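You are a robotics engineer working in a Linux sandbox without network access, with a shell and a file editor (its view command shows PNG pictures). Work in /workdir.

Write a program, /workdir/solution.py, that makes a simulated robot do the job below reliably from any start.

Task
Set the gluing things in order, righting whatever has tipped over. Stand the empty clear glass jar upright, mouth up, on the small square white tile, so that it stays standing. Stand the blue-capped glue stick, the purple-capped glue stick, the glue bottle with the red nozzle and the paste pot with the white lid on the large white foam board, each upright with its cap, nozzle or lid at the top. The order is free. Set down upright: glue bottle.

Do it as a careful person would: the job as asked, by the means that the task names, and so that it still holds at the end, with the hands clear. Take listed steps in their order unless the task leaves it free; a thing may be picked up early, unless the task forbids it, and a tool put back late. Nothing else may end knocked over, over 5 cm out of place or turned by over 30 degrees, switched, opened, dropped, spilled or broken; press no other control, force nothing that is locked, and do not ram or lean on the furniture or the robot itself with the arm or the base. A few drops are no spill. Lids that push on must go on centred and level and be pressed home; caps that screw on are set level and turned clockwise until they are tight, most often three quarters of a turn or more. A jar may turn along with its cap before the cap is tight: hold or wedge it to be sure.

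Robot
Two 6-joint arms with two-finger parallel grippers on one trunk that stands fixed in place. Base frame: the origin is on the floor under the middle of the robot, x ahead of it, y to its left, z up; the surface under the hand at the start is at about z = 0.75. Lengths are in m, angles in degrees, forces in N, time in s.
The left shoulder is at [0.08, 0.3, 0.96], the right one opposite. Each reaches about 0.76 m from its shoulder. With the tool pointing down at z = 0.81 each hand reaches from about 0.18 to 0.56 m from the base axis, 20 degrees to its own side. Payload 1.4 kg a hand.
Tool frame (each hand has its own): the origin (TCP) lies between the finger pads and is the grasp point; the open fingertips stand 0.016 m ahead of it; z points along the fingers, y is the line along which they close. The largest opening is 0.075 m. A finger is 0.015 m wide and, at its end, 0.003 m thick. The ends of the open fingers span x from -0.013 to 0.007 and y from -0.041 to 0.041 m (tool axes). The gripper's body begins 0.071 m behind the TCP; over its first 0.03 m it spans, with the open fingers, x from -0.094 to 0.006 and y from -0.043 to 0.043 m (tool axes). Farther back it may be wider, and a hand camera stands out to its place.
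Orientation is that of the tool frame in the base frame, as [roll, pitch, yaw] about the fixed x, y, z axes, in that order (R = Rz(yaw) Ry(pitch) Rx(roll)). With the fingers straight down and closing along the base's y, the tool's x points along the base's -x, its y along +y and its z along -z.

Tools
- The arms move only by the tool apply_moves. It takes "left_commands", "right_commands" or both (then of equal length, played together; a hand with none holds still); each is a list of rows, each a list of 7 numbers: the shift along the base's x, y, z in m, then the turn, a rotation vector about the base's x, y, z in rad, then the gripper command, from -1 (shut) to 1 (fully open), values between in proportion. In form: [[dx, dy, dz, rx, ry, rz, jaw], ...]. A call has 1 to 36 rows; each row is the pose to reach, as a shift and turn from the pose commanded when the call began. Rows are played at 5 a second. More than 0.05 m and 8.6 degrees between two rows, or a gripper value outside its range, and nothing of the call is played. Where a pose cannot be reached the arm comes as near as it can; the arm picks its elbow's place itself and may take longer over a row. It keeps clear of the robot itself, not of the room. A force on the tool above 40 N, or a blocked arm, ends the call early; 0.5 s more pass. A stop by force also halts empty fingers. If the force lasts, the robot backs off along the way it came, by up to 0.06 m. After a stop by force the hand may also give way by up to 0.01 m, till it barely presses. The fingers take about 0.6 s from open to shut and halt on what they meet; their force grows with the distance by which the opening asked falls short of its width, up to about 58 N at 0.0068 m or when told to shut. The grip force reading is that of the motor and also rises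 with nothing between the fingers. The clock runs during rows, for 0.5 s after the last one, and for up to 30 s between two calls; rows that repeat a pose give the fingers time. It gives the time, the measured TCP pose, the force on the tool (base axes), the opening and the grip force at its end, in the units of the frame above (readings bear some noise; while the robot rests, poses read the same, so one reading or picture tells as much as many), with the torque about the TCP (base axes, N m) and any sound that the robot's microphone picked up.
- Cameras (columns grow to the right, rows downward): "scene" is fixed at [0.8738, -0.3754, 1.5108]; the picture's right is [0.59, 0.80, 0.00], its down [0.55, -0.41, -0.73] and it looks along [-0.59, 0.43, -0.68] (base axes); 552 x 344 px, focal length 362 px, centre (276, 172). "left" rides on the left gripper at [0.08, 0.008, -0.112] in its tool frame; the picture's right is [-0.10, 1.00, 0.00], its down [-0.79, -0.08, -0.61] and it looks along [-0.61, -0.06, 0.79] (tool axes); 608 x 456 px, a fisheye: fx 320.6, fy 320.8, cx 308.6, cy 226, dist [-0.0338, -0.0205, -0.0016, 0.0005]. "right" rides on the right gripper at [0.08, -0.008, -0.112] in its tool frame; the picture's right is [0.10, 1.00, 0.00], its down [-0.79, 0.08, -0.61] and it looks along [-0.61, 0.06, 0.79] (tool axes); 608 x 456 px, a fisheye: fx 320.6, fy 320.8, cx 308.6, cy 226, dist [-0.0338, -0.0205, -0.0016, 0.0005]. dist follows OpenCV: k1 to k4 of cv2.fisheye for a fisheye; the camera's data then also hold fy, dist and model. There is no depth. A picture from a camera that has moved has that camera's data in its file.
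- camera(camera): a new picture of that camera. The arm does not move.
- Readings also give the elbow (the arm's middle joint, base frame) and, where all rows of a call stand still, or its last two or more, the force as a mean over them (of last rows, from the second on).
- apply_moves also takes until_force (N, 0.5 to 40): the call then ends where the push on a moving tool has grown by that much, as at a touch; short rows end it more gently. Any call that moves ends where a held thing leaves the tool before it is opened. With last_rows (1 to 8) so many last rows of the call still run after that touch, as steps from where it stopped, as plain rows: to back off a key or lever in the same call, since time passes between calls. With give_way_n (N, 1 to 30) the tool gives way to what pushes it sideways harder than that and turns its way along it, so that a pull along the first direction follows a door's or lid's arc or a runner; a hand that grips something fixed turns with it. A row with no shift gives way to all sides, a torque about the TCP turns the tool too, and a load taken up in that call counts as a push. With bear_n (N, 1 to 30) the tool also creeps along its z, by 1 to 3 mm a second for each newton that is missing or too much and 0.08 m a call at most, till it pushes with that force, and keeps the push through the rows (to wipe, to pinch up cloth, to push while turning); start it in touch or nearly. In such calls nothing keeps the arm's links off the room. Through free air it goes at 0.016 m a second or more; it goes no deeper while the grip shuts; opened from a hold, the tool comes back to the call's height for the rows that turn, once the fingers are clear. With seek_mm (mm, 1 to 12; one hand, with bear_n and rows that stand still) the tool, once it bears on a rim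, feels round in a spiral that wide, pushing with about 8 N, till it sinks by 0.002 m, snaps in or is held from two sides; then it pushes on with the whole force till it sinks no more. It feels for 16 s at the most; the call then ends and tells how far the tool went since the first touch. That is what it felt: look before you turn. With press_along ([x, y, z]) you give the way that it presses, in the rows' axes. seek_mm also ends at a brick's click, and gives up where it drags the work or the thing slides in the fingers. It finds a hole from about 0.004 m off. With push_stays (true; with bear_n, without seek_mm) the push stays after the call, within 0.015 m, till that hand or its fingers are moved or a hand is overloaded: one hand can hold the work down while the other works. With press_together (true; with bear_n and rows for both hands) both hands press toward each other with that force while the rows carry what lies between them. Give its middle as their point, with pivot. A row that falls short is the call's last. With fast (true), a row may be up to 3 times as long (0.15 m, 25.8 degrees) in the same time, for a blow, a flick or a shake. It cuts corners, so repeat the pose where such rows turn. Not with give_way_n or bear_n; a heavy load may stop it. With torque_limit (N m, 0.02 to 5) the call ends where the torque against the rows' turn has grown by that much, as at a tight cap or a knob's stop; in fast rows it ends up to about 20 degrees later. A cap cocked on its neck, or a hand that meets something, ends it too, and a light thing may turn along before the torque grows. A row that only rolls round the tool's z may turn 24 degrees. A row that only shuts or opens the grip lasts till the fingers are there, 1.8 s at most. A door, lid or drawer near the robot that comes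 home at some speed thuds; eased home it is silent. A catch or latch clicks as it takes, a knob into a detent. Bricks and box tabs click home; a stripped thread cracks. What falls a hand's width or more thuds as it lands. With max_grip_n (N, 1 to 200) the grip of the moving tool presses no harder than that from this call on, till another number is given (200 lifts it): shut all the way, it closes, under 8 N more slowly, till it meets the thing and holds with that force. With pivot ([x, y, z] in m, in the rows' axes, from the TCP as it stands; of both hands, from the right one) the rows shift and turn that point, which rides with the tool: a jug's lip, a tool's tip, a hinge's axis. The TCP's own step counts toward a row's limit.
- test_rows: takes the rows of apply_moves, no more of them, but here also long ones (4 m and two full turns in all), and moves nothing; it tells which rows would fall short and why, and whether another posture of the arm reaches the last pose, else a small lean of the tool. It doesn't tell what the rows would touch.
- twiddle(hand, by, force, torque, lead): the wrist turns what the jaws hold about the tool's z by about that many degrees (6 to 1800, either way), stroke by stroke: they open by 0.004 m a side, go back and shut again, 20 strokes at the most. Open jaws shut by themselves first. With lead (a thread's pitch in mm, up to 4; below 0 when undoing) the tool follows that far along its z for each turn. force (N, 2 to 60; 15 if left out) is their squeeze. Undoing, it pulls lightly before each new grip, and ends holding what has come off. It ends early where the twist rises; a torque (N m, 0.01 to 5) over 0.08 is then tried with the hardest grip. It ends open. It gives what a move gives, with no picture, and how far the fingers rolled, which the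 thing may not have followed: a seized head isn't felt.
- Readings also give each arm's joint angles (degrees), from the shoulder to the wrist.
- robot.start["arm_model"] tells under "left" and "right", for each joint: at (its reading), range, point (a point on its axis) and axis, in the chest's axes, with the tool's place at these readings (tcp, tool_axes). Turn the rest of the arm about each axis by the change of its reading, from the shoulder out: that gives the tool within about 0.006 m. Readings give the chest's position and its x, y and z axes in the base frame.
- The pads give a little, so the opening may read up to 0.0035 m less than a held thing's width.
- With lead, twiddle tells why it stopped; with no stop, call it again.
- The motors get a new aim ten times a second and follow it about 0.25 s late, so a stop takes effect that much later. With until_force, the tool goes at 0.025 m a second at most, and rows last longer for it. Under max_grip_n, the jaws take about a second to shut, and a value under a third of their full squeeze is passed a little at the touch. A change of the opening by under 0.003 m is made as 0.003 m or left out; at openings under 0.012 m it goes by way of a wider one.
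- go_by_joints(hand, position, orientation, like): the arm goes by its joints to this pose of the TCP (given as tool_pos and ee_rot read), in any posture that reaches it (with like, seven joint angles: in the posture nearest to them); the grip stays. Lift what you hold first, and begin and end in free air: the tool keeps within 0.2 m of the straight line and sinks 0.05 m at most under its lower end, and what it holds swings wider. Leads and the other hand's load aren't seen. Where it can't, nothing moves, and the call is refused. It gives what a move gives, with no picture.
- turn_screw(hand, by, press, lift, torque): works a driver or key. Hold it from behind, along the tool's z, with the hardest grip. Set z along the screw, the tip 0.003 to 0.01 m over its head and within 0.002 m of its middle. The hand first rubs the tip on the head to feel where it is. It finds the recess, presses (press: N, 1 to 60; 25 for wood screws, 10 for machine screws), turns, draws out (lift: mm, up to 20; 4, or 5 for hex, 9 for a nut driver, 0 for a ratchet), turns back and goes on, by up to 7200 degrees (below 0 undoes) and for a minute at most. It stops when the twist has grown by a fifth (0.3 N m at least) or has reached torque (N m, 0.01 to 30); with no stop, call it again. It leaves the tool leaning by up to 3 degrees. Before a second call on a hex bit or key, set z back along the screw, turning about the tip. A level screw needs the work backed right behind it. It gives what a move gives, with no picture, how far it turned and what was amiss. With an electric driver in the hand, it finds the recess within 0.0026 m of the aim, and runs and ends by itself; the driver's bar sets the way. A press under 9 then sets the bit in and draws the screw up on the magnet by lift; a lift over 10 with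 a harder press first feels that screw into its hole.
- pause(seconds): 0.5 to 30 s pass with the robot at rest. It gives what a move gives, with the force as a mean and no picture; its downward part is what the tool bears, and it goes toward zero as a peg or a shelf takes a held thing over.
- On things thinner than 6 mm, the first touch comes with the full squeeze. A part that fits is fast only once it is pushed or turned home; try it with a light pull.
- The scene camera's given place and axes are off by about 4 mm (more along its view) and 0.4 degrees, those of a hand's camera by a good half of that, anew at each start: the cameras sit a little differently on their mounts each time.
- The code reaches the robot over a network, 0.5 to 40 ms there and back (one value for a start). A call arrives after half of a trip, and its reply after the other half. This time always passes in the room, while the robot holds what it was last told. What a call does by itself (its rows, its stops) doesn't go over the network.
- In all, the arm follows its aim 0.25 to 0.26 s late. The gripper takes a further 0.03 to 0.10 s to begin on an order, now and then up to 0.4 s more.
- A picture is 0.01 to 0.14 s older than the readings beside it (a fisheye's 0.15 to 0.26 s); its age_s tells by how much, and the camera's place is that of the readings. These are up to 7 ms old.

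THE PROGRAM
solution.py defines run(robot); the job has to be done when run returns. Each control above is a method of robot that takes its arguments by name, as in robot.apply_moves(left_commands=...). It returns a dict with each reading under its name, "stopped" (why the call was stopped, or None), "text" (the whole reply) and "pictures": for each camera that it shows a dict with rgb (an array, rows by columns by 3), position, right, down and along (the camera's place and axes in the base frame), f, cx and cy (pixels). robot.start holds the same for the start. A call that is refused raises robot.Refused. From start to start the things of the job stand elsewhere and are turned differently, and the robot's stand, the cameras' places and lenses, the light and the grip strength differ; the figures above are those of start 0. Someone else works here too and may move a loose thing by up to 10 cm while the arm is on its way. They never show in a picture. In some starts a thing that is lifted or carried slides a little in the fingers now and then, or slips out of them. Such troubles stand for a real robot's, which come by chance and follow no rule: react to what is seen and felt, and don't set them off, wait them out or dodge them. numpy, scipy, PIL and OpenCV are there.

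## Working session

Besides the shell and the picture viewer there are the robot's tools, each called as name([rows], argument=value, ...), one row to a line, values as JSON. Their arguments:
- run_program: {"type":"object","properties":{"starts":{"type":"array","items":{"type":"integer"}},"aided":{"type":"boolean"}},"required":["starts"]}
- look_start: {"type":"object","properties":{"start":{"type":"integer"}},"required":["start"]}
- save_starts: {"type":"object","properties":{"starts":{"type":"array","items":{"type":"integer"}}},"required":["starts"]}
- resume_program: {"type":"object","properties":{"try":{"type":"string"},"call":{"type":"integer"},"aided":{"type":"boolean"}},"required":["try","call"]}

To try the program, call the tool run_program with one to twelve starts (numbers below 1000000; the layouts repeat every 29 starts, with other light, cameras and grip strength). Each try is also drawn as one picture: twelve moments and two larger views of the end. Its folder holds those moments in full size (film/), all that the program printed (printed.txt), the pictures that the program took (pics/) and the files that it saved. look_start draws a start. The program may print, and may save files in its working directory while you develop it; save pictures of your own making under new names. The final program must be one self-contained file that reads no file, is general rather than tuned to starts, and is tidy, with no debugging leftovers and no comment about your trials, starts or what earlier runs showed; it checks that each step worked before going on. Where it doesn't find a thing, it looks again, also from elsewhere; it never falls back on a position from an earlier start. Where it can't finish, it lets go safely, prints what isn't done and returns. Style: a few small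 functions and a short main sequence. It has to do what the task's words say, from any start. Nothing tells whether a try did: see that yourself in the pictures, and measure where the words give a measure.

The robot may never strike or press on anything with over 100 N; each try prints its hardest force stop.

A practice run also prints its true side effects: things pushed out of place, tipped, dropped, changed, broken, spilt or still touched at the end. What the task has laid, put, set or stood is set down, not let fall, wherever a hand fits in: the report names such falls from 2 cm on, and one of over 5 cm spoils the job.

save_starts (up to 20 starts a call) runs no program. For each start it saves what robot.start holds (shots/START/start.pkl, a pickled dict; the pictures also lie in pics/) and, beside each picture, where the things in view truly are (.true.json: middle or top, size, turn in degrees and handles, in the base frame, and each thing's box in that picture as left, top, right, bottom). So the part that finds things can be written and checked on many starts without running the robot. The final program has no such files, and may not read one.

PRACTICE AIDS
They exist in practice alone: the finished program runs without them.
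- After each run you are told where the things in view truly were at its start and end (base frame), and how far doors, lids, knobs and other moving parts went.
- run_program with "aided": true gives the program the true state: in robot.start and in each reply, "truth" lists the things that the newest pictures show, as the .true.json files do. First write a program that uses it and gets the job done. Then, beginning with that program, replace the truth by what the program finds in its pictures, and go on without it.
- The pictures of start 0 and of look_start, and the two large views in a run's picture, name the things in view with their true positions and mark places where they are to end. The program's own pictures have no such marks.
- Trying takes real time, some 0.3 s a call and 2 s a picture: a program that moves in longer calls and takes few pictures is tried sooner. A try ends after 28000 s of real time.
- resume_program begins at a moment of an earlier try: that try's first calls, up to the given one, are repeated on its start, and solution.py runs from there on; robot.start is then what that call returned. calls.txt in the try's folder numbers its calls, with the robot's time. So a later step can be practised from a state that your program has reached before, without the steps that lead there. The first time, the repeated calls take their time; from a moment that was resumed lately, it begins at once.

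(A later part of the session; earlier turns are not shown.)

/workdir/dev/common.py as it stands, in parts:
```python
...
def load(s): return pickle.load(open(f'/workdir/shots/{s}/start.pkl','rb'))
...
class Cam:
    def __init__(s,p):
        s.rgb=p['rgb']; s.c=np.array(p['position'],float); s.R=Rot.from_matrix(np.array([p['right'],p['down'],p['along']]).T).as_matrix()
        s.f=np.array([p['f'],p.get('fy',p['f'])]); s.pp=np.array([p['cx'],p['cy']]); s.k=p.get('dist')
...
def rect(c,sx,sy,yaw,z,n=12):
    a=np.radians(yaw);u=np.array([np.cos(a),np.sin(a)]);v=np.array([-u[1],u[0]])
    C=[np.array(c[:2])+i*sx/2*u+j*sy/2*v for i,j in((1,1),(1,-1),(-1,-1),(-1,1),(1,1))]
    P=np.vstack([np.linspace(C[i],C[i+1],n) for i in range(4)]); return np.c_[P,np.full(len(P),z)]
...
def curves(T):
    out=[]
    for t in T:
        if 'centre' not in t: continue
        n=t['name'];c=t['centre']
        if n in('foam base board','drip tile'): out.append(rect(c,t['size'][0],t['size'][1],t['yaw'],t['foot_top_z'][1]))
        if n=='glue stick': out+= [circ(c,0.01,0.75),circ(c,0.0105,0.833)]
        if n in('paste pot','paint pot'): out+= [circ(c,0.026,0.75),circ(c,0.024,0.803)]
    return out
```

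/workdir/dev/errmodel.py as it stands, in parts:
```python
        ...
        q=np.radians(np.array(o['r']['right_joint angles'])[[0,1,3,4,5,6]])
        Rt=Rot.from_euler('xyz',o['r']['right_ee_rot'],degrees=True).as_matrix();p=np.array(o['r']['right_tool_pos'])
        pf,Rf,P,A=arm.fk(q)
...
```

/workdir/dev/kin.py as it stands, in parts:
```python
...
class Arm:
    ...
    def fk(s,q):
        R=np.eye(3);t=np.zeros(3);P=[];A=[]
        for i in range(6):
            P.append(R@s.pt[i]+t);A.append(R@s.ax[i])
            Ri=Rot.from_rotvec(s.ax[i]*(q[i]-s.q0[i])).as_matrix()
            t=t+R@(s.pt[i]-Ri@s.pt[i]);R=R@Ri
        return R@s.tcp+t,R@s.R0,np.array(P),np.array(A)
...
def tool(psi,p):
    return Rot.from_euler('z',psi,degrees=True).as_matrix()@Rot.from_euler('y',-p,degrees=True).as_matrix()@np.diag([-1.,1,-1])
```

View /workdir/view/shapes.png

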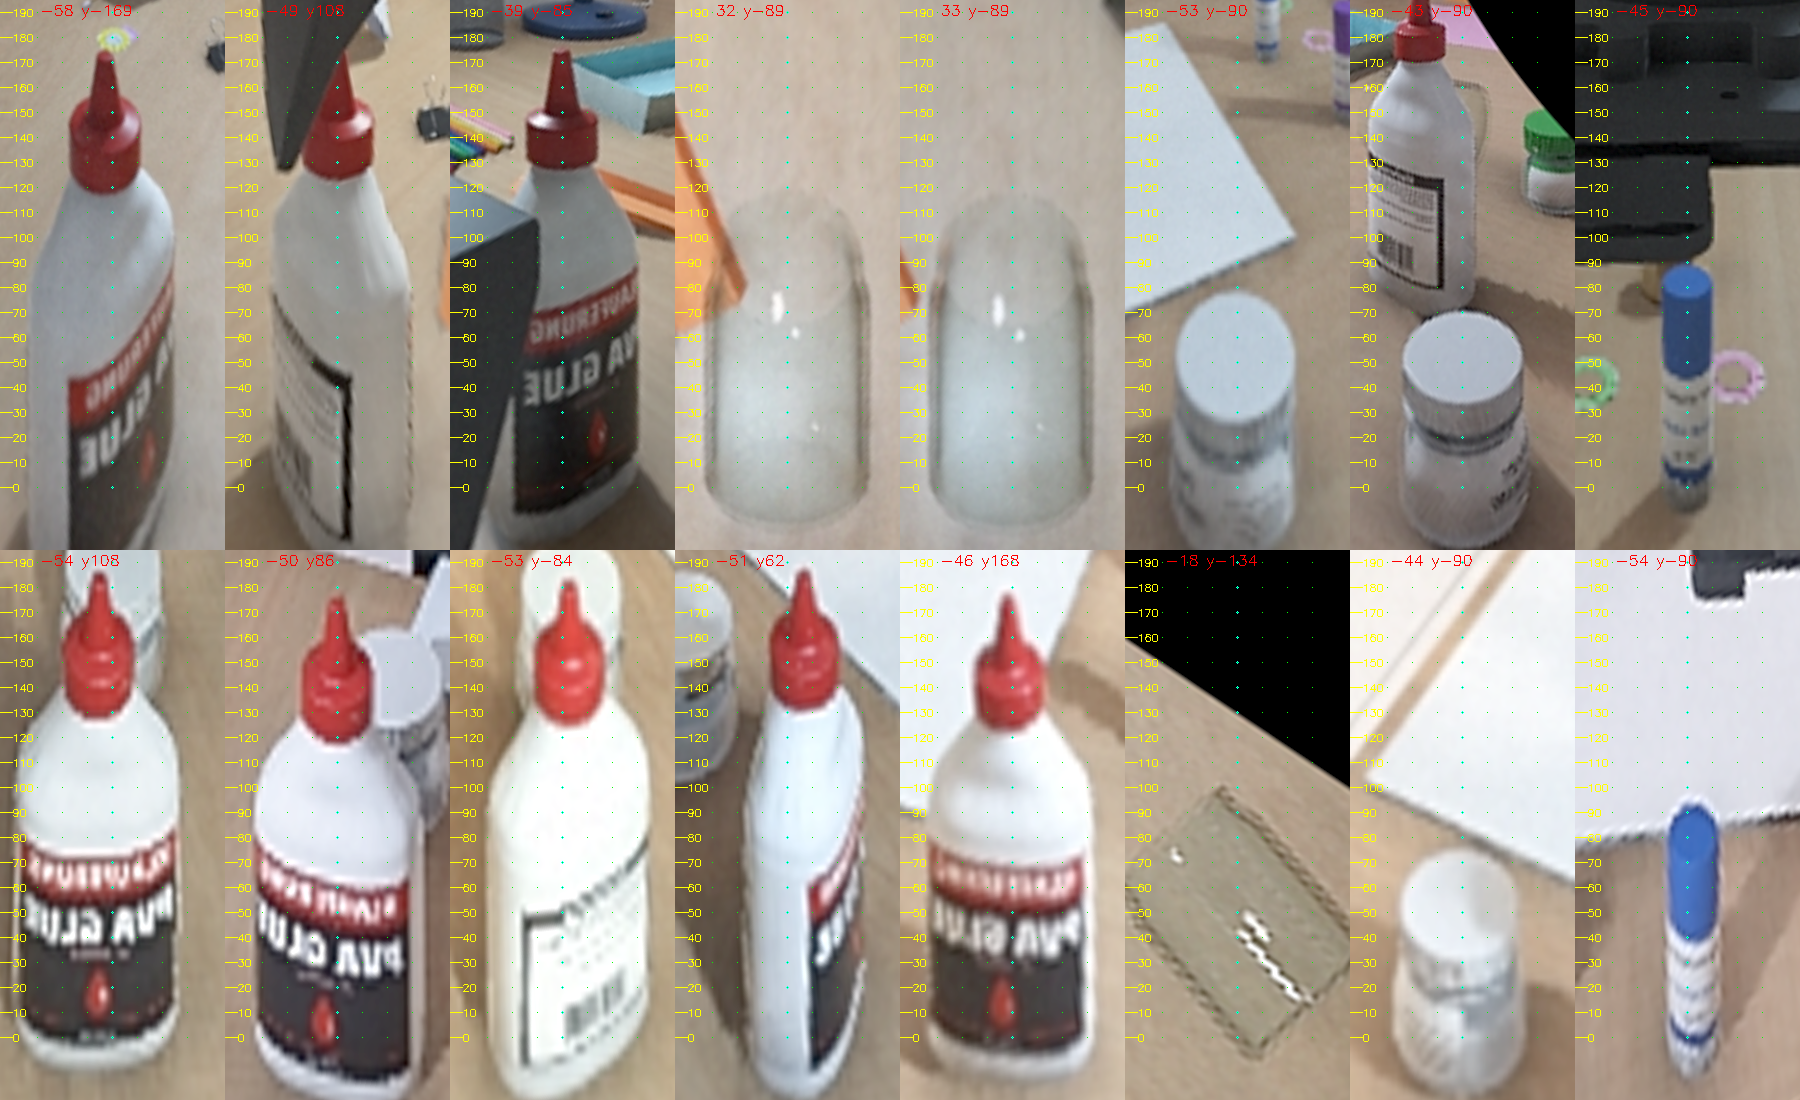

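```bash
cd /workdir/dev
python3 - <<'E'
from common import *
# trunk plate corners, triangulated from two scene pictures
def ray(s,uv):
    c=Cam(load(s)['pictures']['scene']);d=c.R@np.r_[(np.array(uv)-c.pp)/c.f,1];return c.c,d/np.linalg.norm(d)
def tri(*o):
    A=sum(np.eye(3)-np.outer(d,d) for c,d in o);b=sum((np.eye(3)-np.outer(d,d))@c for c,d in o);return np.linalg.solve(A,b).round(3)
print(tri(ray(0,(342,101)),ray(9,(413,138)),ray(3,(523,235)),ray(22,(465,169))))
E
```

```text
[0.058 0.471 0.854]
```

```bash
cd /workdir/dev; cat > p1_geometry.py <<'E'
"""Stand the glass jar on the tile and the four glue things on the foam board.

A pose is (x, y, z, heading, tilt): the frame is turned by tilt about y, then by heading
about z. A thing's origin is the middle of its foot, so tilt 0 is upright. A hand that
points straight down has tilt pi.
"""
from collections import namedtuple

import cv2
import numpy as np
from scipy.ndimage import map_coordinates
from scipy.optimize import least_squares
from scipy.spatial.transform import Rotation

TABLE = 0.75
UP = np.array([0.0, 0.0, 1.0])
DEG = np.pi / 180
RNG = np.random.default_rng(0)


class Trouble(Exception):
    """A step did not work as planned."""


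# ---------------------------------------------------------------- things

# A part is a frustum about the thing's z. `rims` tells which of its ends show as edges.
Part = namedtuple("Part", "low high foot head colour rims flat power", defaults=((1, 1), 1, 2))
SHAPES = {
    "board": [Part(0.005, 0.005, 0.12, 0.12, "white", flat=0.17 / 0.24, power=60)],
    "tile": [Part(0.006, 0.006, 0.035, 0.035, "white", power=60)],
    "bottle": [Part(0.134, 0.148, 0.014, 0.014, "red"),
               Part(0.150, 0.175, 0.006, 0.003, "red", (0, 1)),
               Part(0.098, 0.134, 0.033, 0.014, "solid", (0, 0), 0.72, 2.4),
               Part(0.002, 0.098, 0.033, 0.033, "solid", (1, 0), 0.64, 3)],
    "blue stick": [Part(0.054, 0.083, 0.0105, 0.0105, "blue"),
                   Part(0.0, 0.054, 0.010, 0.010, "solid", (1, 0))],
    "purple stick": [Part(0.054, 0.083, 0.0105, 0.0105, "purple"),
                     Part(0.0, 0.054, 0.010, 0.010, "solid", (1, 0))],
    "paint pot": [Part(0.041, 0.053, 0.024, 0.024, "green"),
                  Part(0.001, 0.037, 0.026, 0.026, "solid", (1, 0))],
    "paste pot": [Part(0.041, 0.053, 0.024, 0.024, "solid", (0, 1)),
                  Part(0.001, 0.037, 0.026, 0.026, "solid", (1, 0))],
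    "jar": [Part(0.001, 0.073, 0.033, 0.033, "glass", (1, 0)),
            Part(0.075, 0.088, 0.030, 0.030, "glass", (0, 1))],
}
SUPPORTS = ("board", "tile")

# Where a thing goes, and where it is gripped when upright and when lying:
# (distance from its foot, how far its axis lies beyond the TCP, width between the fingers).
Job = namedtuple("Job", "support spot upright lying")
JOBS = {
    "blue stick": Job("board", (0.035, -0.075), (0.043, 0, 0.020), (0.045, 0.017, 0.020)),
    "purple stick": Job("board", (0.035, -0.005), (0.043, 0, 0.020), (0.045, 0.017, 0.020)),
    "paste pot": Job("board", (-0.035, -0.01), (0.028, 0, 0.052), (0.028, 0, 0.052)),
    "bottle": Job("board", (0.0, 0.07), (0.146, 0, 0.028), (0.075, 0.006, 0.066)),
    "jar": Job("tile", (0, 0), (0.055, 0, 0.066), (0.052, 0, 0.066)),
}


def unit(v):
    return v / (np.linalg.norm(v, axis=-1, keepdims=True) + 1e-12)


def dot(a, b):
    return (a * b).sum(-1)


def wrap(angle):
    return (angle + np.pi) % (2 * np.pi) - np.pi


def grid(*values):
    """All combinations of the values, one a row."""
    return np.stack(np.meshgrid(*values, indexing="ij"), -1).reshape(-1, len(values)).astype(float)


def frame(pose):
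    """The axes of poses, as matrix columns."""
    ch, sh = np.cos(pose[..., 3]), np.sin(pose[..., 3])
    ct, st = np.cos(pose[..., 4]), np.sin(pose[..., 4])
    rows = [ch * ct, -sh, ch * st, sh * ct, ch, sh * st, -st, 0 * st, ct]
    return np.stack(rows, -1).reshape(pose.shape[:-1] + (3, 3))


def to_world(pose, points):
    return pose[..., None, :3] + points @ frame(pose).swapaxes(-1, -2)


def shifted(pose, along=0.0, up=0.0):
    """Poses moved along their own z and upward."""
    moved = np.array(pose)
    moved[..., :3] += along * frame(pose)[..., 2] + up * UP
    return moved


def is_upright(pose):
    return abs(wrap(pose[4])) < 15 * DEG


def distance_to(name, pose, points):
    """Signed distance from points to a thing, each part taken as round."""
    local = (points - pose[:3]) @ frame(pose)
    radial, z, nearest = np.hypot(local[..., 0], local[..., 1]), local[..., 2], np.inf
    for part in SHAPES[name]:
        out = radial - np.interp(z, [part.low, part.high], [part.foot, part.head])
        over = np.maximum(part.low - z, z - part.high)
        gap = np.hypot(out.clip(0), over.clip(0)) + np.maximum(out, over).clip(None, 0)
        nearest = np.minimum(nearest, gap)
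    return nearest


def ring(part, end, angles):
    """Points on a part's foot (end 0) or head (end 1)."""
    c, s = np.cos(angles), np.sin(angles)
    radius = (part.foot, part.head)[end] * (abs(c) ** part.power + abs(s) ** part.power) ** (-1 / part.power)
    return np.stack([radius * c * part.flat, radius * s, 0 * c + (part.low, part.high)[end]], -1)


def skin(name):
    """A few points on a thing's surface, in its own frame."""
    angles = np.arange(8) * np.pi / 4
    return np.vstack([ring(part, end, angles) for part in SHAPES[name] for end in (0, 1)])


# ---------------------------------------------------------------- arms

UPPER_ARM, FOREARM = 0.264, 0.2522
CAMERA = np.array([0.08, 0.0, -0.112])
# The open hand as balls (x, y, z, radius) in the tool frame.
FINGER = np.array([[2, 39.5, 12, 5], [-8, 39.5, 12, 5], [0, 42, -3, 7], [-16, 42, -3, 7],
                   [-2, 46, -20, 9], [-26, 46, -20, 9], [-4, 50, -40, 12], [-26, 50, -40, 12],
                   [-48, 50, -44, 12], [-4, 50, -60, 12], [-32, 50, -60, 12], [-60, 50, -58, 12],
                   [-86, 50, -58, 12]]) / 1000
PALM = np.vstack([grid([-12, -44, -76], [-25, 0, 25], [-72], [17]),
                  grid([-44], [0], [-100, -133, -166], [35]),
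                  grid([5, 30, 55], [0], [-115], [12]), [[88, 0, -120, 24]]]) / 1000
HAND = np.vstack([PALM, FINGER, FINGER * [1, -1, 1, 1]])


def linkage(sign, tcp, axes):
    """The six joints' places and axes at tool poses, and the angle left to the nearest limit."""
    tool_x, tool_z = axes[..., 0], axes[..., 2]
    wrist = tcp - 0.0436 * tool_x - 0.1665 * tool_z
    base = np.array([0.06, 0.3 * sign, 0.96]) + 0 * wrist
    out = unit((wrist - base) * [1, 1, 0])
    across = np.cross(UP, out)
    link = unit(tool_z - dot(tool_z, across)[..., None] * across)
    hinge = np.cross(link, across)
    shoulder, knuckle = base + 0.02 * out, wrist - 0.074 * link
    span = knuckle - shoulder
    cosine = (dot(span, span) - UPPER_ARM ** 2 - FOREARM ** 2) / (2 * UPPER_ARM * FOREARM)
    bend = np.arccos(cosine.clip(-1, 1))
    lean = (np.arctan2(dot(span, out), span[..., 2])
            - np.arctan2(FOREARM * np.sin(bend), UPPER_ARM + FOREARM * np.cos(bend)))
    elbow = shoulder + UPPER_ARM * (np.sin(lean)[..., None] * out + np.cos(lean)[..., None] * UP)
    nod = wrap(np.arctan2(dot(link, out), link[..., 2]) - lean - bend - 13.8 * DEG)
    swing = np.arcsin(dot(tool_z, across).clip(-1, 1))
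    roll = np.arccos(dot(hinge, -tool_x).clip(-1, 1))
    slack = np.min([bend - 15 * DEG, 155 * DEG - bend, lean + 60 * DEG, 88 * DEG - abs(nod),
                    75 * DEG - abs(swing), 118 * DEG - roll, out[..., 0] + 0.1], axis=0)
    places = np.stack([base, shoulder, elbow, knuckle, wrist, wrist], -2)
    return places, np.stack([UP + 0 * out, across, across, across, hinge, tool_z], -2), slack


def arm_balls(sign, poses):
    """Centres and radii of balls that cover hand, wrist and forearm, and the joints' slack."""
    places, axes, slack = linkage(sign, poses[..., :3], frame(poses))
    elbow, knuckle, wrist = places[..., 2, :], places[..., 3, :], places[..., 4, :]
    links = [wrist + 0.045 * axes[..., 4, :]] + [knuckle + u * (elbow - knuckle) for u in (0, 0.2, 0.4, 0.6)]
    centres = np.concatenate([to_world(poses, HAND[:, :3]), np.stack(links, -2)], -2)
    return centres, np.r_[HAND[:, 3], [0.048] * len(links)], slack


class Arm:
    """One arm. It is moved in true poses: `offsets` holds what its joint readings are off by."""

    def __init__(self, robot, side):
        self.robot, self.side, self.sign = robot, side, 1 if side == "left" else -1
        self.offsets, self.camera_shift, self.jaw = np.zeros(6), np.zeros(3), 1.0
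        self.note(robot.start)

    def note(self, reply):
        self.tcp = np.array(reply[self.side + "_tool_pos"])
        self.axes = Rotation.from_euler("xyz", reply[self.side + "_ee_rot"], degrees=True).as_matrix()
        self.opening = reply[self.side + "_opening"]

    def corrected(self, tcp, axes, sense=1):
        """True tool places for read ones, or the reverse with sense -1."""
        places, joint_axes, _ = linkage(self.sign, tcp, axes)
        shift = sense * self.offsets @ np.cross(joint_axes, tcp[..., None, :] - places)
        return tcp + shift, Rotation.from_rotvec(sense * self.offsets @ joint_axes).as_matrix() @ axes

    @property
    def pose(self):
        tcp, axes = self.corrected(self.tcp, self.axes)
        heading = np.arctan2(-axes[0, 1], axes[1, 1])
        ahead = axes[0, 2] * np.cos(heading) + axes[1, 2] * np.sin(heading)
        return np.r_[tcp, heading, np.arctan2(ahead, axes[2, 2]) % (2 * np.pi)]

    def play(self, steps, **options):
        """One call with rows of (shift, turn); whatever stops it is trouble."""
        rows = [[*map(float, step), self.jaw] for step in steps]
        reply = self.robot.apply_moves(**{self.side + "_commands": rows}, **options)
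        self.note(reply)
        return reply["stopped"]

    def steps_to(self, poses):
        tcp, axes = self.corrected(poses[:, :3], frame(poses), -1)
        return np.c_[tcp - self.tcp, Rotation.from_matrix(axes @ self.axes.T).as_rotvec()]

    def move(self, goal, speed=0.15, **options):
        """Go straight to a pose, easing in and out."""
        start = self.pose
        way = max(np.linalg.norm(goal[:3] - start[:3]), 0.3 * np.linalg.norm(goal[3:] - start[3:]))
        count = int(np.clip(np.ceil(7.5 * way / speed), 2, 36))
        eased = (1 - np.cos(np.linspace(0, np.pi, count + 1)[1:, None])) / 2
        stopped = self.play(self.steps_to(start + eased * (goal - start)), **options)
        if stopped:
            raise Trouble(stopped)

    def settle(self, goal, tolerance=0.0015):
        """Take out what sag and friction leave between the hand and a pose."""
        for _ in range(5):
            step = self.steps_to(goal[None])[0]
            if np.linalg.norm(step[:3]) > 0.03:
                raise Trouble("the hand fell short of its pose")
            if max(np.linalg.norm(step[:3]), 0.12 * np.linalg.norm(step[3:])) < tolerance:
                return
            stopped = self.play([0.5 * step, 0.85 * step])
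            if stopped:
                raise Trouble(stopped)

    def set_jaw(self, value, **options):
        self.jaw = value
        self.play(np.zeros((5, 6)), **options)


E
cat > p2_vision.py <<'E'
# ---------------------------------------------------------------- pictures

COLOURS = ("white", "solid", "glass", "red", "purple", "blue", "green")
HUES = {"red": -1, "purple": 60, "blue": 133, "green": -142}
EDGE = 1.5          # pixels on either side of an edge at which colours are compared


def ramp(value, low, high):
    return ((value - low) / (high - low)).clip(0, 1)


def colour_maps(rgb, table_pixels):
    """For each of COLOURS, how much each pixel looks like it. The table's wood sets the balance."""
    logs = np.log(cv2.GaussianBlur(rgb.astype(np.float32), (0, 0), 0.8) + 4)
    tones = np.dstack([logs[..., 0] - logs[..., 1], logs[..., 2] - logs[..., 1], logs[..., 1]])
    wood = tones[table_pixels]
    warmth = wood[:, 0] - wood[:, 1]
    wood = wood[(warmth > 0.2) & (warmth < 0.6) & (wood[:, 2] > 4.2)]
    red, blue, light = np.moveaxis(tones - np.median(wood, 0), -1, 0)
    pale, green = (blue - red) / 0.45, -(red + 0.8 * blue)
    chroma = np.hypot(red + 0.21, blue - 0.24)
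    hue = np.arctan2(blue - 0.24, red + 0.21)
    not_wood = np.maximum(ramp(pale, 0.1, 0.9), ramp(abs(green), 0.12, 0.4))
    maps = {"white": ramp(pale.clip(0, 1) + 1.5 * light.clip(-0.3, 0.5), 0, 1.6) * ramp(chroma, 0.6, 0.35),
            "solid": not_wood * (0.7 + 0.6 * ramp(light, 0.45, -0.25)),
            "glass": (green.clip(-0.03, 0.1) / 0.07 - light.clip(-0.5, 0.4)) * ramp(chroma, 0.8, 0.5)}
    for name, angle in HUES.items():
        maps[name] = ramp(abs(wrap(hue - angle * DEG)), 38 * DEG, 20 * DEG) * ramp(chroma, 0.15, 0.65)
    return np.stack([maps[name] for name in COLOURS]).astype(np.float32)


class View:
    """A picture, from an arm's camera or (arm None) from the scene camera."""

    def __init__(self, picture, arm, arms):
        self.arm, self.dist = arm, picture.get("dist")
        self.focal = np.array([picture["f"], picture.get("fy", picture["f"])])
        self.centre = np.array([picture["cx"], picture["cy"]])
        axes = Rotation.from_matrix(np.array([picture[k] for k in ("right", "down", "along")]).T)
        self.given = self.eye, self.axes = np.array(picture["position"]), axes.as_matrix()
        self.tool = (arm.tcp, arm.axes) if arm else None
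        hidden = self.robot_mask(picture["rgb"].shape[:2], arms)
        spots = self.project(grid(np.arange(0.25, 0.8, 0.01), np.arange(-0.6, 0.6, 0.01), [TABLE]))
        spots = spots[((spots > 0) & (spots < hidden.shape[::-1])).all(1)].astype(int)
        self.maps = colour_maps(picture["rgb"], (spots[:, 1], spots[:, 0]))
        self.maps[:, hidden > 0] = np.nan

    def robot_mask(self, size, arms):
        """The pixels that show the robot itself or lie outside a fisheye's circle."""
        mask = np.zeros(size, np.uint8)
        if self.arm:
            mask[np.hypot(*(np.indices(size)[::-1] - self.centre[:, None, None])) > 308] = 1
            edge = np.array([[7, 0, 17], [7, 4, 17], [-13, 0, 17], [7, 25, -45], [7, 25, -71], [7, 0, -71],
                             [-35, 0, -20], [-97, 0, -47]]) / 1000 + [0, self.arm.opening / 2, 0]
            palm = grid([-0.097, 0.007], [-0.05, 0, 0.05], [-0.052, -0.1])
            for piece in (edge, edge * [1, -1, 1], palm):
                corners = self.project(self.arm.tcp + piece @ self.arm.axes.T).astype(np.int32)
                cv2.fillConvexPoly(mask, cv2.convexHull(corners), 1)
            return cv2.dilate(mask, np.ones((11, 11)))
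        for arm in arms:
            centres, radii, _ = arm_balls(arm.sign, arm.pose)
            sizes = (radii + 0.01) * self.focal[0] / np.linalg.norm(centres - self.eye, axis=1)
            for (u, v), size in zip(self.project(centres).astype(int).tolist(), sizes):
                cv2.circle(mask, (u, v), int(size), 1, -1)
        return mask

    def place(self, scene_error):
        """Put the camera where the calibration says it truly was."""
        eye, axes = self.given
        if self.arm:
            tcp, tool_axes = self.arm.corrected(*self.tool)
            turn = tool_axes @ self.tool[1].T
            self.eye = tcp + turn @ (eye - self.tool[0]) + tool_axes @ self.arm.camera_shift
        else:
            turn, self.eye = Rotation.from_rotvec(scene_error[3:]).as_matrix(), eye + scene_error[:3]
        self.axes = turn @ axes

    def project(self, points):
        local = (points - self.eye) @ self.axes
        if self.dist is None:
            return local[..., :2] / local[..., 2:].clip(0.01) * self.focal + self.centre
        off_axis = np.hypot(local[..., 0], local[..., 1]) + 1e-9
        angle = np.arctan2(off_axis, local[..., 2]).clip(0, 1.4)
        bent = angle * np.polyval([*self.dist[::-1], 1], angle ** 2)
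        return local[..., :2] * (bent / off_axis)[..., None] * self.focal + self.centre

    def sample(self, colour, points):
        """A colour map's values at points in space; NaN where the picture doesn't show them."""
        pixels = self.project(points)
        return map_coordinates(self.maps[COLOURS.index(colour)], [pixels[..., 1], pixels[..., 0]],
                               order=1, cval=np.nan)


def outline(part, poses, eye):
    """A part's outline seen from the eye: points, outward directions, and the length each stands for.

    Hidden points have length 0; the inner half of a glass's mouth has a negative one.
    """
    count = 96 if part.low == part.high else 48
    angles = (np.arange(count) + 0.5) * 2 * np.pi / count
    foot, head = ring(part, 0, angles), ring(part, 1, angles)
    along = (ring(part, 0, angles + 1e-3) - foot) * 2e3 * np.pi / count
    axes = frame(poses)
    eye = np.einsum("nji,nj->ni", axes, eye - poses[:, :3])[:, None]
    facing = dot(eye - foot, np.cross(along, head - foot + 1e-6 * UP)) > 0
    points, tangents, lengths = [], [], []
    stride = 2 if part.foot > 0.02 else 4
    for end, rim in enumerate((foot, head)):
        if part.rims[end]:
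            shown = 1.0 * (facing != ((eye[..., 2] > part.high) if end else (eye[..., 2] < part.low)))
            if end and part.colour == "glass":
                shown = 2 * shown - 1
            points.append(rim[::stride] + 0 * eye)
            tangents.append(along[::stride] * stride + 0 * eye)
            lengths.append(shown[:, ::stride])
    change = np.diff(facing.astype(int), prepend=facing[:, -1:])
    steps = int(np.ceil((part.high - part.low) / 0.006))
    for k in (change.argmax(1), change.argmin(1)) if steps else ():
        side = (head - foot)[k][:, None]
        points.append(foot[k][:, None] + (np.arange(steps)[:, None] + 0.5) / steps * side)
        tangents.append(np.repeat(side / steps, steps, 1))
        lengths.append(np.repeat(change.any(1, keepdims=True), steps, 1))
    points, tangents, lengths = (np.concatenate(v, 1) for v in (points, tangents, lengths))
    outward = np.cross(tangents, unit(points - eye))
    lengths = lengths * np.linalg.norm(outward, axis=-1)
    outward = unit(outward) * np.sign(dot(outward, points - (part.low + part.high) / 2 * UP))[..., None]
    return to_world(poses, points), outward @ axes.swapaxes(1, 2), lengths


def unhidden(points, eye, others):
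    """Which points no other thing hides from the eye."""
    sight = points[..., None, :] + unit(eye - points)[..., None, :] * np.arange(0.008, 0.24, 0.012)[:, None]
    seen = np.ones(points.shape[:-1], bool)
    for name, pose in others.items():
        if name not in SUPPORTS + ("jar",):
            seen &= distance_to(name, pose, sight).min(-1) > 0.002
    return seen


Edges = namedtuple("Edges", "view name local normals weights")


def find_edges(view, name, pose, others, reach):
    """Search `reach` pixels across a thing's outline for its edges.

    Each edge found is a plane through the camera (normals, in the camera's axes) on which
    a point of the thing (local) should lie.
    """
    offsets = np.arange(-reach - EDGE, reach + EDGE + 0.1, 0.5)
    span, found = int(4 * EDGE), []
    for part in SHAPES[name]:
        points, outward, lengths = (v[0] for v in outline(part, pose[None], view.eye))
        pixel = np.linalg.norm(points - view.eye, axis=1, keepdims=True) / view.focal[0]
        across = view.sample(part.colour, points[:, None] + (outward * pixel)[:, None] * offsets[:, None])
        contrast = np.nan_to_num(across[:, :-span] - across[:, span:]) * np.sign(lengths)[:, None]
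        at = offsets[:-span] + EDGE
        best = (contrast * (1 - 0.3 * (at / reach) ** 2)).argmax(1)
        peak = (contrast - 0.6 * contrast[np.arange(len(best)), best, None]).clip(0)
        peak *= abs(at - at[best, None]) <= 2
        miss = (peak @ at / (peak.sum(1) + 1e-9))[:, None]
        weights = ramp(contrast[np.arange(len(best)), best], 0.05, 0.4) * unhidden(points, view.eye, others)
        weights *= np.sqrt((abs(lengths) / pixel[:, 0] / 4).clip(0, 1))
        normals = (outward - unit(points - view.eye) * miss / view.focal[0]) @ view.axes
        found.append(((points - pose[:3]) @ frame(pose), normals, weights))
    return Edges(view, name, *(np.concatenate(v) for v in zip(*found)))


def edge_misses(edges, pose, scale):
    """How far a thing's points lie off their edges; misses beyond `scale` pixels count little."""
    view = edges.view
    miss = dot(unit(to_world(pose, edges.local) - view.eye) @ view.axes, edges.normals) * view.focal[0] / scale
    return edges.weights * np.sign(miss) * np.sqrt(np.log1p(miss ** 2))


def calibrate(views, arms, things, reaches):
    """Fit the joints' offsets, the cameras' places and the supports' poses to the supports' edges."""
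    names = [name for name in SUPPORTS if name in things]

    def apply(x):
        for arm, values in zip(arms, x[:18].reshape(2, 9)):
            arm.offsets, arm.camera_shift = values[:6], values[6:]
        for view in views:
            view.place(x[18:24])
        for name, (px, py, heading) in zip(names, x[24:].reshape(-1, 3)):
            things[name] = np.array([px, py, TABLE, heading, 0])

    def misses(x, edges, scale):
        apply(x)
        drift = [(view.arm.corrected(*view.tool)[0] - view.tool[0]) / 0.008 for view in views if view.arm]
        return np.concatenate([0.5 * edge_misses(e, things[e.name], scale) for e in edges] + drift + [x[:24] / spread])

    spread = np.array(([2 * DEG] * 6 + [0.002] * 3) * 2 + [0.005] * 3 + [0.4 * DEG] * 3)
    x = np.concatenate([np.r_[arm.offsets, arm.camera_shift] for arm in arms] + [np.zeros(6)]
                       + [things[name][[0, 1, 3]] for name in names])
    for reach in reaches:
        edges = [find_edges(view, name, things[name], things, reach) for view in views for name in names]
        x = least_squares(misses, x, x_scale=0.01, max_nfev=6, args=(edges, max(reach / 5, 0.8))).x
        apply(x)
    return x[18:24]


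E
cat > p3_plan.py <<'E'
# ---------------------------------------------------------------- planning

CELL = 0.01
CORNER = np.array([-0.1, -0.9])
CELLS = CORNER + CELL * grid(np.arange(120), np.arange(180)).reshape(120, 180, 2)
HOVER = 0.075       # how far the hand stands back from a thing before and after holding it
LIFT = 0.018        # how high a thing is carried


class World:
    """What is known of the table: the things' poses, and how high it is elsewhere."""

    def __init__(self):
        self.things = {}
        self.relief = np.full(CELLS.shape[:2], 0.93)

    def without(self, name):
        return {other: pose for other, pose in self.things.items() if other != name}

    def height(self, points):
        cell = np.round((points[..., :2] - CORNER) / CELL).astype(int).clip(0, np.array(self.relief.shape) - 1)
        return self.relief[cell[..., 0], cell[..., 1]]

    def depth_on(self, support, points):
        """How far inside a support's edge points lie."""
        part, pose = SHAPES[support][0], self.things[support]
        local = (points[..., :2] - pose[:2]) @ frame(pose)[:2, :2]
        return (part.foot * np.array([part.flat, 1]) - abs(local)).min(-1)

    def floor(self, points):
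        """The height of the table or support under points."""
        level = np.full(points.shape[:-1], TABLE)
        for support in SUPPORTS:
            if support in self.things:
                level[self.depth_on(support, points) > 0] = TABLE + SHAPES[support][0].high
        return level

    def gaps(self, points, radii, ignore=None):
        """Free space round balls; the ground is known better than the things, so it may be nearer."""
        gap = points[..., 2] - self.height(points) + 0.008
        for name, pose in self.without(ignore).items():
            if name not in SUPPORTS:
                gap = np.minimum(gap, distance_to(name, pose, points))
        return gap - radii


def awkwardness(gap, slack):
    """The cost of a pose with this much free space and this far from the joints' limits."""
    cost = 6 * np.exp(-gap.clip(0) / 0.01) + 2 * np.exp(-slack.clip(0) / (12 * DEG))
    return np.where((gap > 0.005) & (slack > 5 * DEG), cost, np.inf)


def pose_cost(world, arm, poses, ignore=None):
    """Awkwardness of hand poses."""
    cost = np.full(poses.shape[:-1], np.inf)
    within = linkage(arm.sign, poses[..., :3], frame(poses))[2] > 0
    centres, radii, slack = arm_balls(arm.sign, poses[within])
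    cost[within] = awkwardness(world.gaps(centres, radii, ignore).min(-1), slack)
    return cost


def route(world, arm, goal, load=None):
    """Corners of a short, roomy way to a pose. A load (name, points in the tool frame) stays low."""
    start = arm.pose
    spread = np.array([0.08, 0.08, 0.012, 0.3, 0] if load else [0.07, 0.07, 0.1, 0.4, 0.3])
    best, best_cost = np.linspace(start, goal, 4), np.inf
    for attempt in range(8):
        ways = np.repeat(best[None], 60, 0)
        size = RNG.random((59, 1, 1)) * (0.5 if best_cost < np.inf else 1 + attempt / 4)
        noise = RNG.normal(size=(59, 2, 5)) + RNG.normal(size=(59, 1, 5))
        ways[1:, 1:3] += size * spread * noise
        ways[1:, 1:3, 2] = np.maximum(ways[1:, 1:3, 2], min(start[2], goal[2]))
        legs = np.diff(ways, axis=1)
        lengths = np.linalg.norm(legs * [1, 1, 1, 0.12, 0.12], axis=-1)
        poses = ways[:, :3, None] + legs[:, :, None] * np.linspace(0.08, 1, 12)[:, None]
        cost = 1 + pose_cost(world, arm, poses, load and load[0])
        if load:
            points = to_world(poses, load[1])
            cost += awkwardness(world.gaps(points, 0, load[0]).min(-1), np.array(1.0))
            cost += 100 * (points[..., 2].min(-1) - TABLE) + 8 * (world.height(points) > TABLE + 0.01).mean(-1)
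        cost = (cost.mean(-1) * (lengths + 0.01)).sum(-1)
        if cost.min() < best_cost:
            best, best_cost = ways[cost.argmin()], cost.min()
        if best_cost < np.inf and attempt >= 2:
            return best[1:]
    raise Trouble("found no clear way")


def travel(world, arm, goal, load=None):
    for corner in route(world, arm, goal, load):
        arm.move(corner, 0.07 if load else 0.18)


TILTS = np.arange(0, 360, 10) * DEG     # the hand's tilt against that of the thing it holds
HEADINGS = np.arange(-165, 166, 15) * DEG


def alike(pose):
    """The poses, alike to the eye, in which a hand can hold a thing with level fingers."""
    if abs(np.sin(pose[4])) < 0.5:
        return grid(*pose[:3, None], HEADINGS, pose[4:])
    return np.array([[*pose[:3], wrap(pose[3]), pose[4]], [*pose[:3], wrap(pose[3] + np.pi), -pose[4]]])


def hand_for(poses, tilt, grip):
    """The hand's poses for holding a thing at poses."""
    hand = shifted(poses, grip[0])
    hand[..., 4] = (hand[..., 4] + tilt) % (2 * np.pi)
    return shifted(hand, -grip[1])


def hold_costs(world, arms, name, poses, grip):
    """Cost of taking or leaving a thing at each of the poses, by arm and tilt: [pose, arm, tilt]."""
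    hands = hand_for(np.repeat(poses[:, None], len(TILTS), 1), TILTS, grip)
    pitch = np.pi - hands[..., 4]
    fits = (pitch > -45 * DEG) & (pitch < 75 * DEG) & (abs(hands[..., 3]) < 170 * DEG)
    foot = np.zeros(5)
    palm = to_world(hand_for(np.zeros((len(TILTS), 5)), TILTS, grip), PALM[:, :3])
    fits &= (distance_to(name, foot, palm) - PALM[:, 3]).min(-1) > 0.004
    costs = np.full((len(poses), len(arms), len(TILTS)), np.inf)
    for i, arm in enumerate(arms):
        stages = [hands[fits], shifted(hands[fits], -HOVER), shifted(hands[fits], up=LIFT + 0.005)]
        cost = sum(weight * pose_cost(world, arm, stage, name) for weight, stage in zip((1, 0.5, 0.2), stages))
        costs[:, i][fits] = cost + 0.8 * (pitch[fits] - 20 * DEG) ** 2
    return costs


def roominess_cost(world, name, poses):
    """Cost of the room that a thing itself has at poses."""
    points = to_world(poses, skin(name))
    points[..., 2] = points[..., 2].clip(TABLE + 0.02)
    gap = world.gaps(points, 0, name).min(-1)
    return awkwardness(gap - 0.004, np.array(1.0))


def goal_poses(world, name):
    """Upright poses on a thing's support, and how far each is from the thing's own spot."""
    job = JOBS[name]
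    support, part = world.things[job.support].copy(), SHAPES[job.support][0]
    support[3] = wrap(2 * support[3]) / 2
    spots = np.zeros((1, 2))
    if job.support == "board":
        spots = np.vstack([job.spot, grid([-0.04, 0, 0.04], np.linspace(-0.075, 0.075, 5))])
    places = to_world(support, np.c_[spots, np.full(len(spots), part.high)])
    poses = np.vstack([alike(np.r_[place, 0, 0]) for place in places])
    away = np.repeat(np.linalg.norm(spots - job.spot, axis=1), len(HEADINGS))
    return poses, 15 * away + roominess_cost(world, name, poses)


def resting_poses(world, name):
    """Poses on the bare table, clear of everything, in which a thing can wait for a new grip."""
    pose, body = world.things[name], SHAPES[name][-1 if name == "bottle" else 0]
    upright = is_upright(pose)
    places = grid(np.arange(0.25, 0.6, 0.03), np.arange(-0.6, 0.6, 0.03), [TABLE], HEADINGS[::2], [0])
    if not upright:
        places[:, 2] += max(part.foot * part.flat for part in SHAPES[name])
        places = shifted(np.vstack([places + [0, 0, 0, 0, turn] for turn in (np.pi / 2, -np.pi / 2)]), -0.04)
    away = np.linalg.norm(places[:, :2] - pose[:2], axis=1)
    points = to_world(places, skin(name) * [1.8, 1.8, 1])
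    bare = (world.height(points) < TABLE + 0.001).all(-1) & (away < 0.4)
    return places[bare], 4 * away[bare] + roominess_cost(world, name, places[bare])


Plan = namedtuple("Plan", "cost name arm grip tilt source target final")


def plan_move(world, arms, name):
    """The best way to take a thing to its goal or, where one grip can't do that, part of the way."""
    source = alike(world.things[name])
    grip = JOBS[name].upright if is_upright(source[0]) else JOBS[name].lying
    take = hold_costs(world, arms, name, source, grip)
    goals, goal_cost = goal_poses(world, name)
    leave = hold_costs(world, arms, name, goals, grip) + goal_cost[:, None, None]
    targets, total, final = goals, take.min(0) + leave, True
    if total.min() > 14:
        rests, rest_cost = resting_poses(world, name)
        at_rest = hold_costs(world, arms, name, rests, grip)
        onward = (at_rest + leave.min(0)).min((1, 2))
        by_rest = take.min(0) + at_rest + (rest_cost + onward + 4)[:, None, None]
        if by_rest.size and by_rest.min() < total.min():
            targets, total, final = rests, by_rest, False
    target, arm, tilt = np.unravel_index(total.argmin(), total.shape)
    return Plan(total.min(), name, arms[arm], grip, TILTS[tilt], source[take[:, arm, tilt].argmin()],
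                targets[target], final)


def lookouts(world, arm, point, count):
    """Up to `count` unlike hand poses from which the camera sees a point clear of the fingers."""
    choices = grid([0.25, 0.3, 0.36, 0.44, 0.52], HEADINGS, np.pi - np.arange(-20, 41, 10) * DEG)
    poses = np.c_[np.tile(point, (len(choices), 1)), choices[:, 1:]]
    sight = choices[:, :1] * [-np.sin(20 * DEG), 0, np.cos(20 * DEG)] + CAMERA
    poses[:, :3] = to_world(poses, -sight[:, None])[:, 0]
    cost, chosen = pose_cost(world, arm, shifted(poses, up=-0.015)) + 5 * choices[:, 0], []
    cost += pose_cost(world, arm, poses) + 0.5 * abs(poses[:, 4] - np.pi)
    while len(chosen) < count and cost.min() < np.inf:
        chosen.append(poses[cost.argmin()])
        apart = np.linalg.norm((poses - chosen[-1]) * [6, 6, 6, 1, 1.5], axis=1)
        cost = cost + 4 * np.exp(-apart ** 2)
    return chosen


E
python3 - <<'E'
from common import *
import kin
exec(open('p1_geometry.py').read())
st=load(0)
for side,sg in(('left',1),('right',-1)):
    a=kin.Arm(st,side)
    for i in range(3):
        q=a.q0+np.random.randn(6)*0.4;p,R,P,A=a.fk(q)
        pl,ax,sl=linkage(sg,p,R)
        print(np.degrees(q).round(),np.degrees(sl).round(),(np.linalg.norm(np.cross(pl-P,A),axis=1)*1e3).round(1),(ax*A).sum(1).round(3))
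ims=[]
for s in (0,3,9,11):
    cam=Cam(load(s)['pictures']['scene']);im=cam.rgb[:,:,::-1].copy()
    cv2.polylines(im,[np.int32(cam.project(rect([0.01,0],.24,.84,0,.89)))],False,(0,0,255));ims.append(im)
cv2.imwrite('../view/t.png',np.vstack([np.hstack(ims[:2]),np.hstack(ims[2:])]))
E
```

```text
[ 14.  27. 121.  48.  66.  -1.] 40.0 [0.1 0.1 0.4 0.4 0.3 0.3] [-1.  1.  1.  1.  1. -1.]
[ 21.  49.  55.  83. 131.   7.] 5.0 [0.1 0.1 0.5 0.3 0.3 0.3] [-1.  1.  1.  1.  1. -1.]
[-26.  17.  87.  41.  71.  -8.] 47.0 [0.1 0.1 0.4 0.4 0.3 0.3] [-1.  1.  1.  1.  1. -1.]
[ 24.  27.  34.  45. 109. -24.] 6.0 [0.1 0.1 1.2 0.4 0.2 0.4] [ 1.  1.  1.  1. -1.  1.]
[ 28.  31. 145.  53.  85.  14.] 24.0 [0.1 0.1 0.5 0.4 0.2 0.4] [ 1.  1.  1.  1. -1.  1.]
[ 16.  45.  72.  67.  75. -14.] 21.0 [0.1 0.1 0.5 0.4 0.2 0.4] [ 1.  1.  1.  1. -1.  1.]
```

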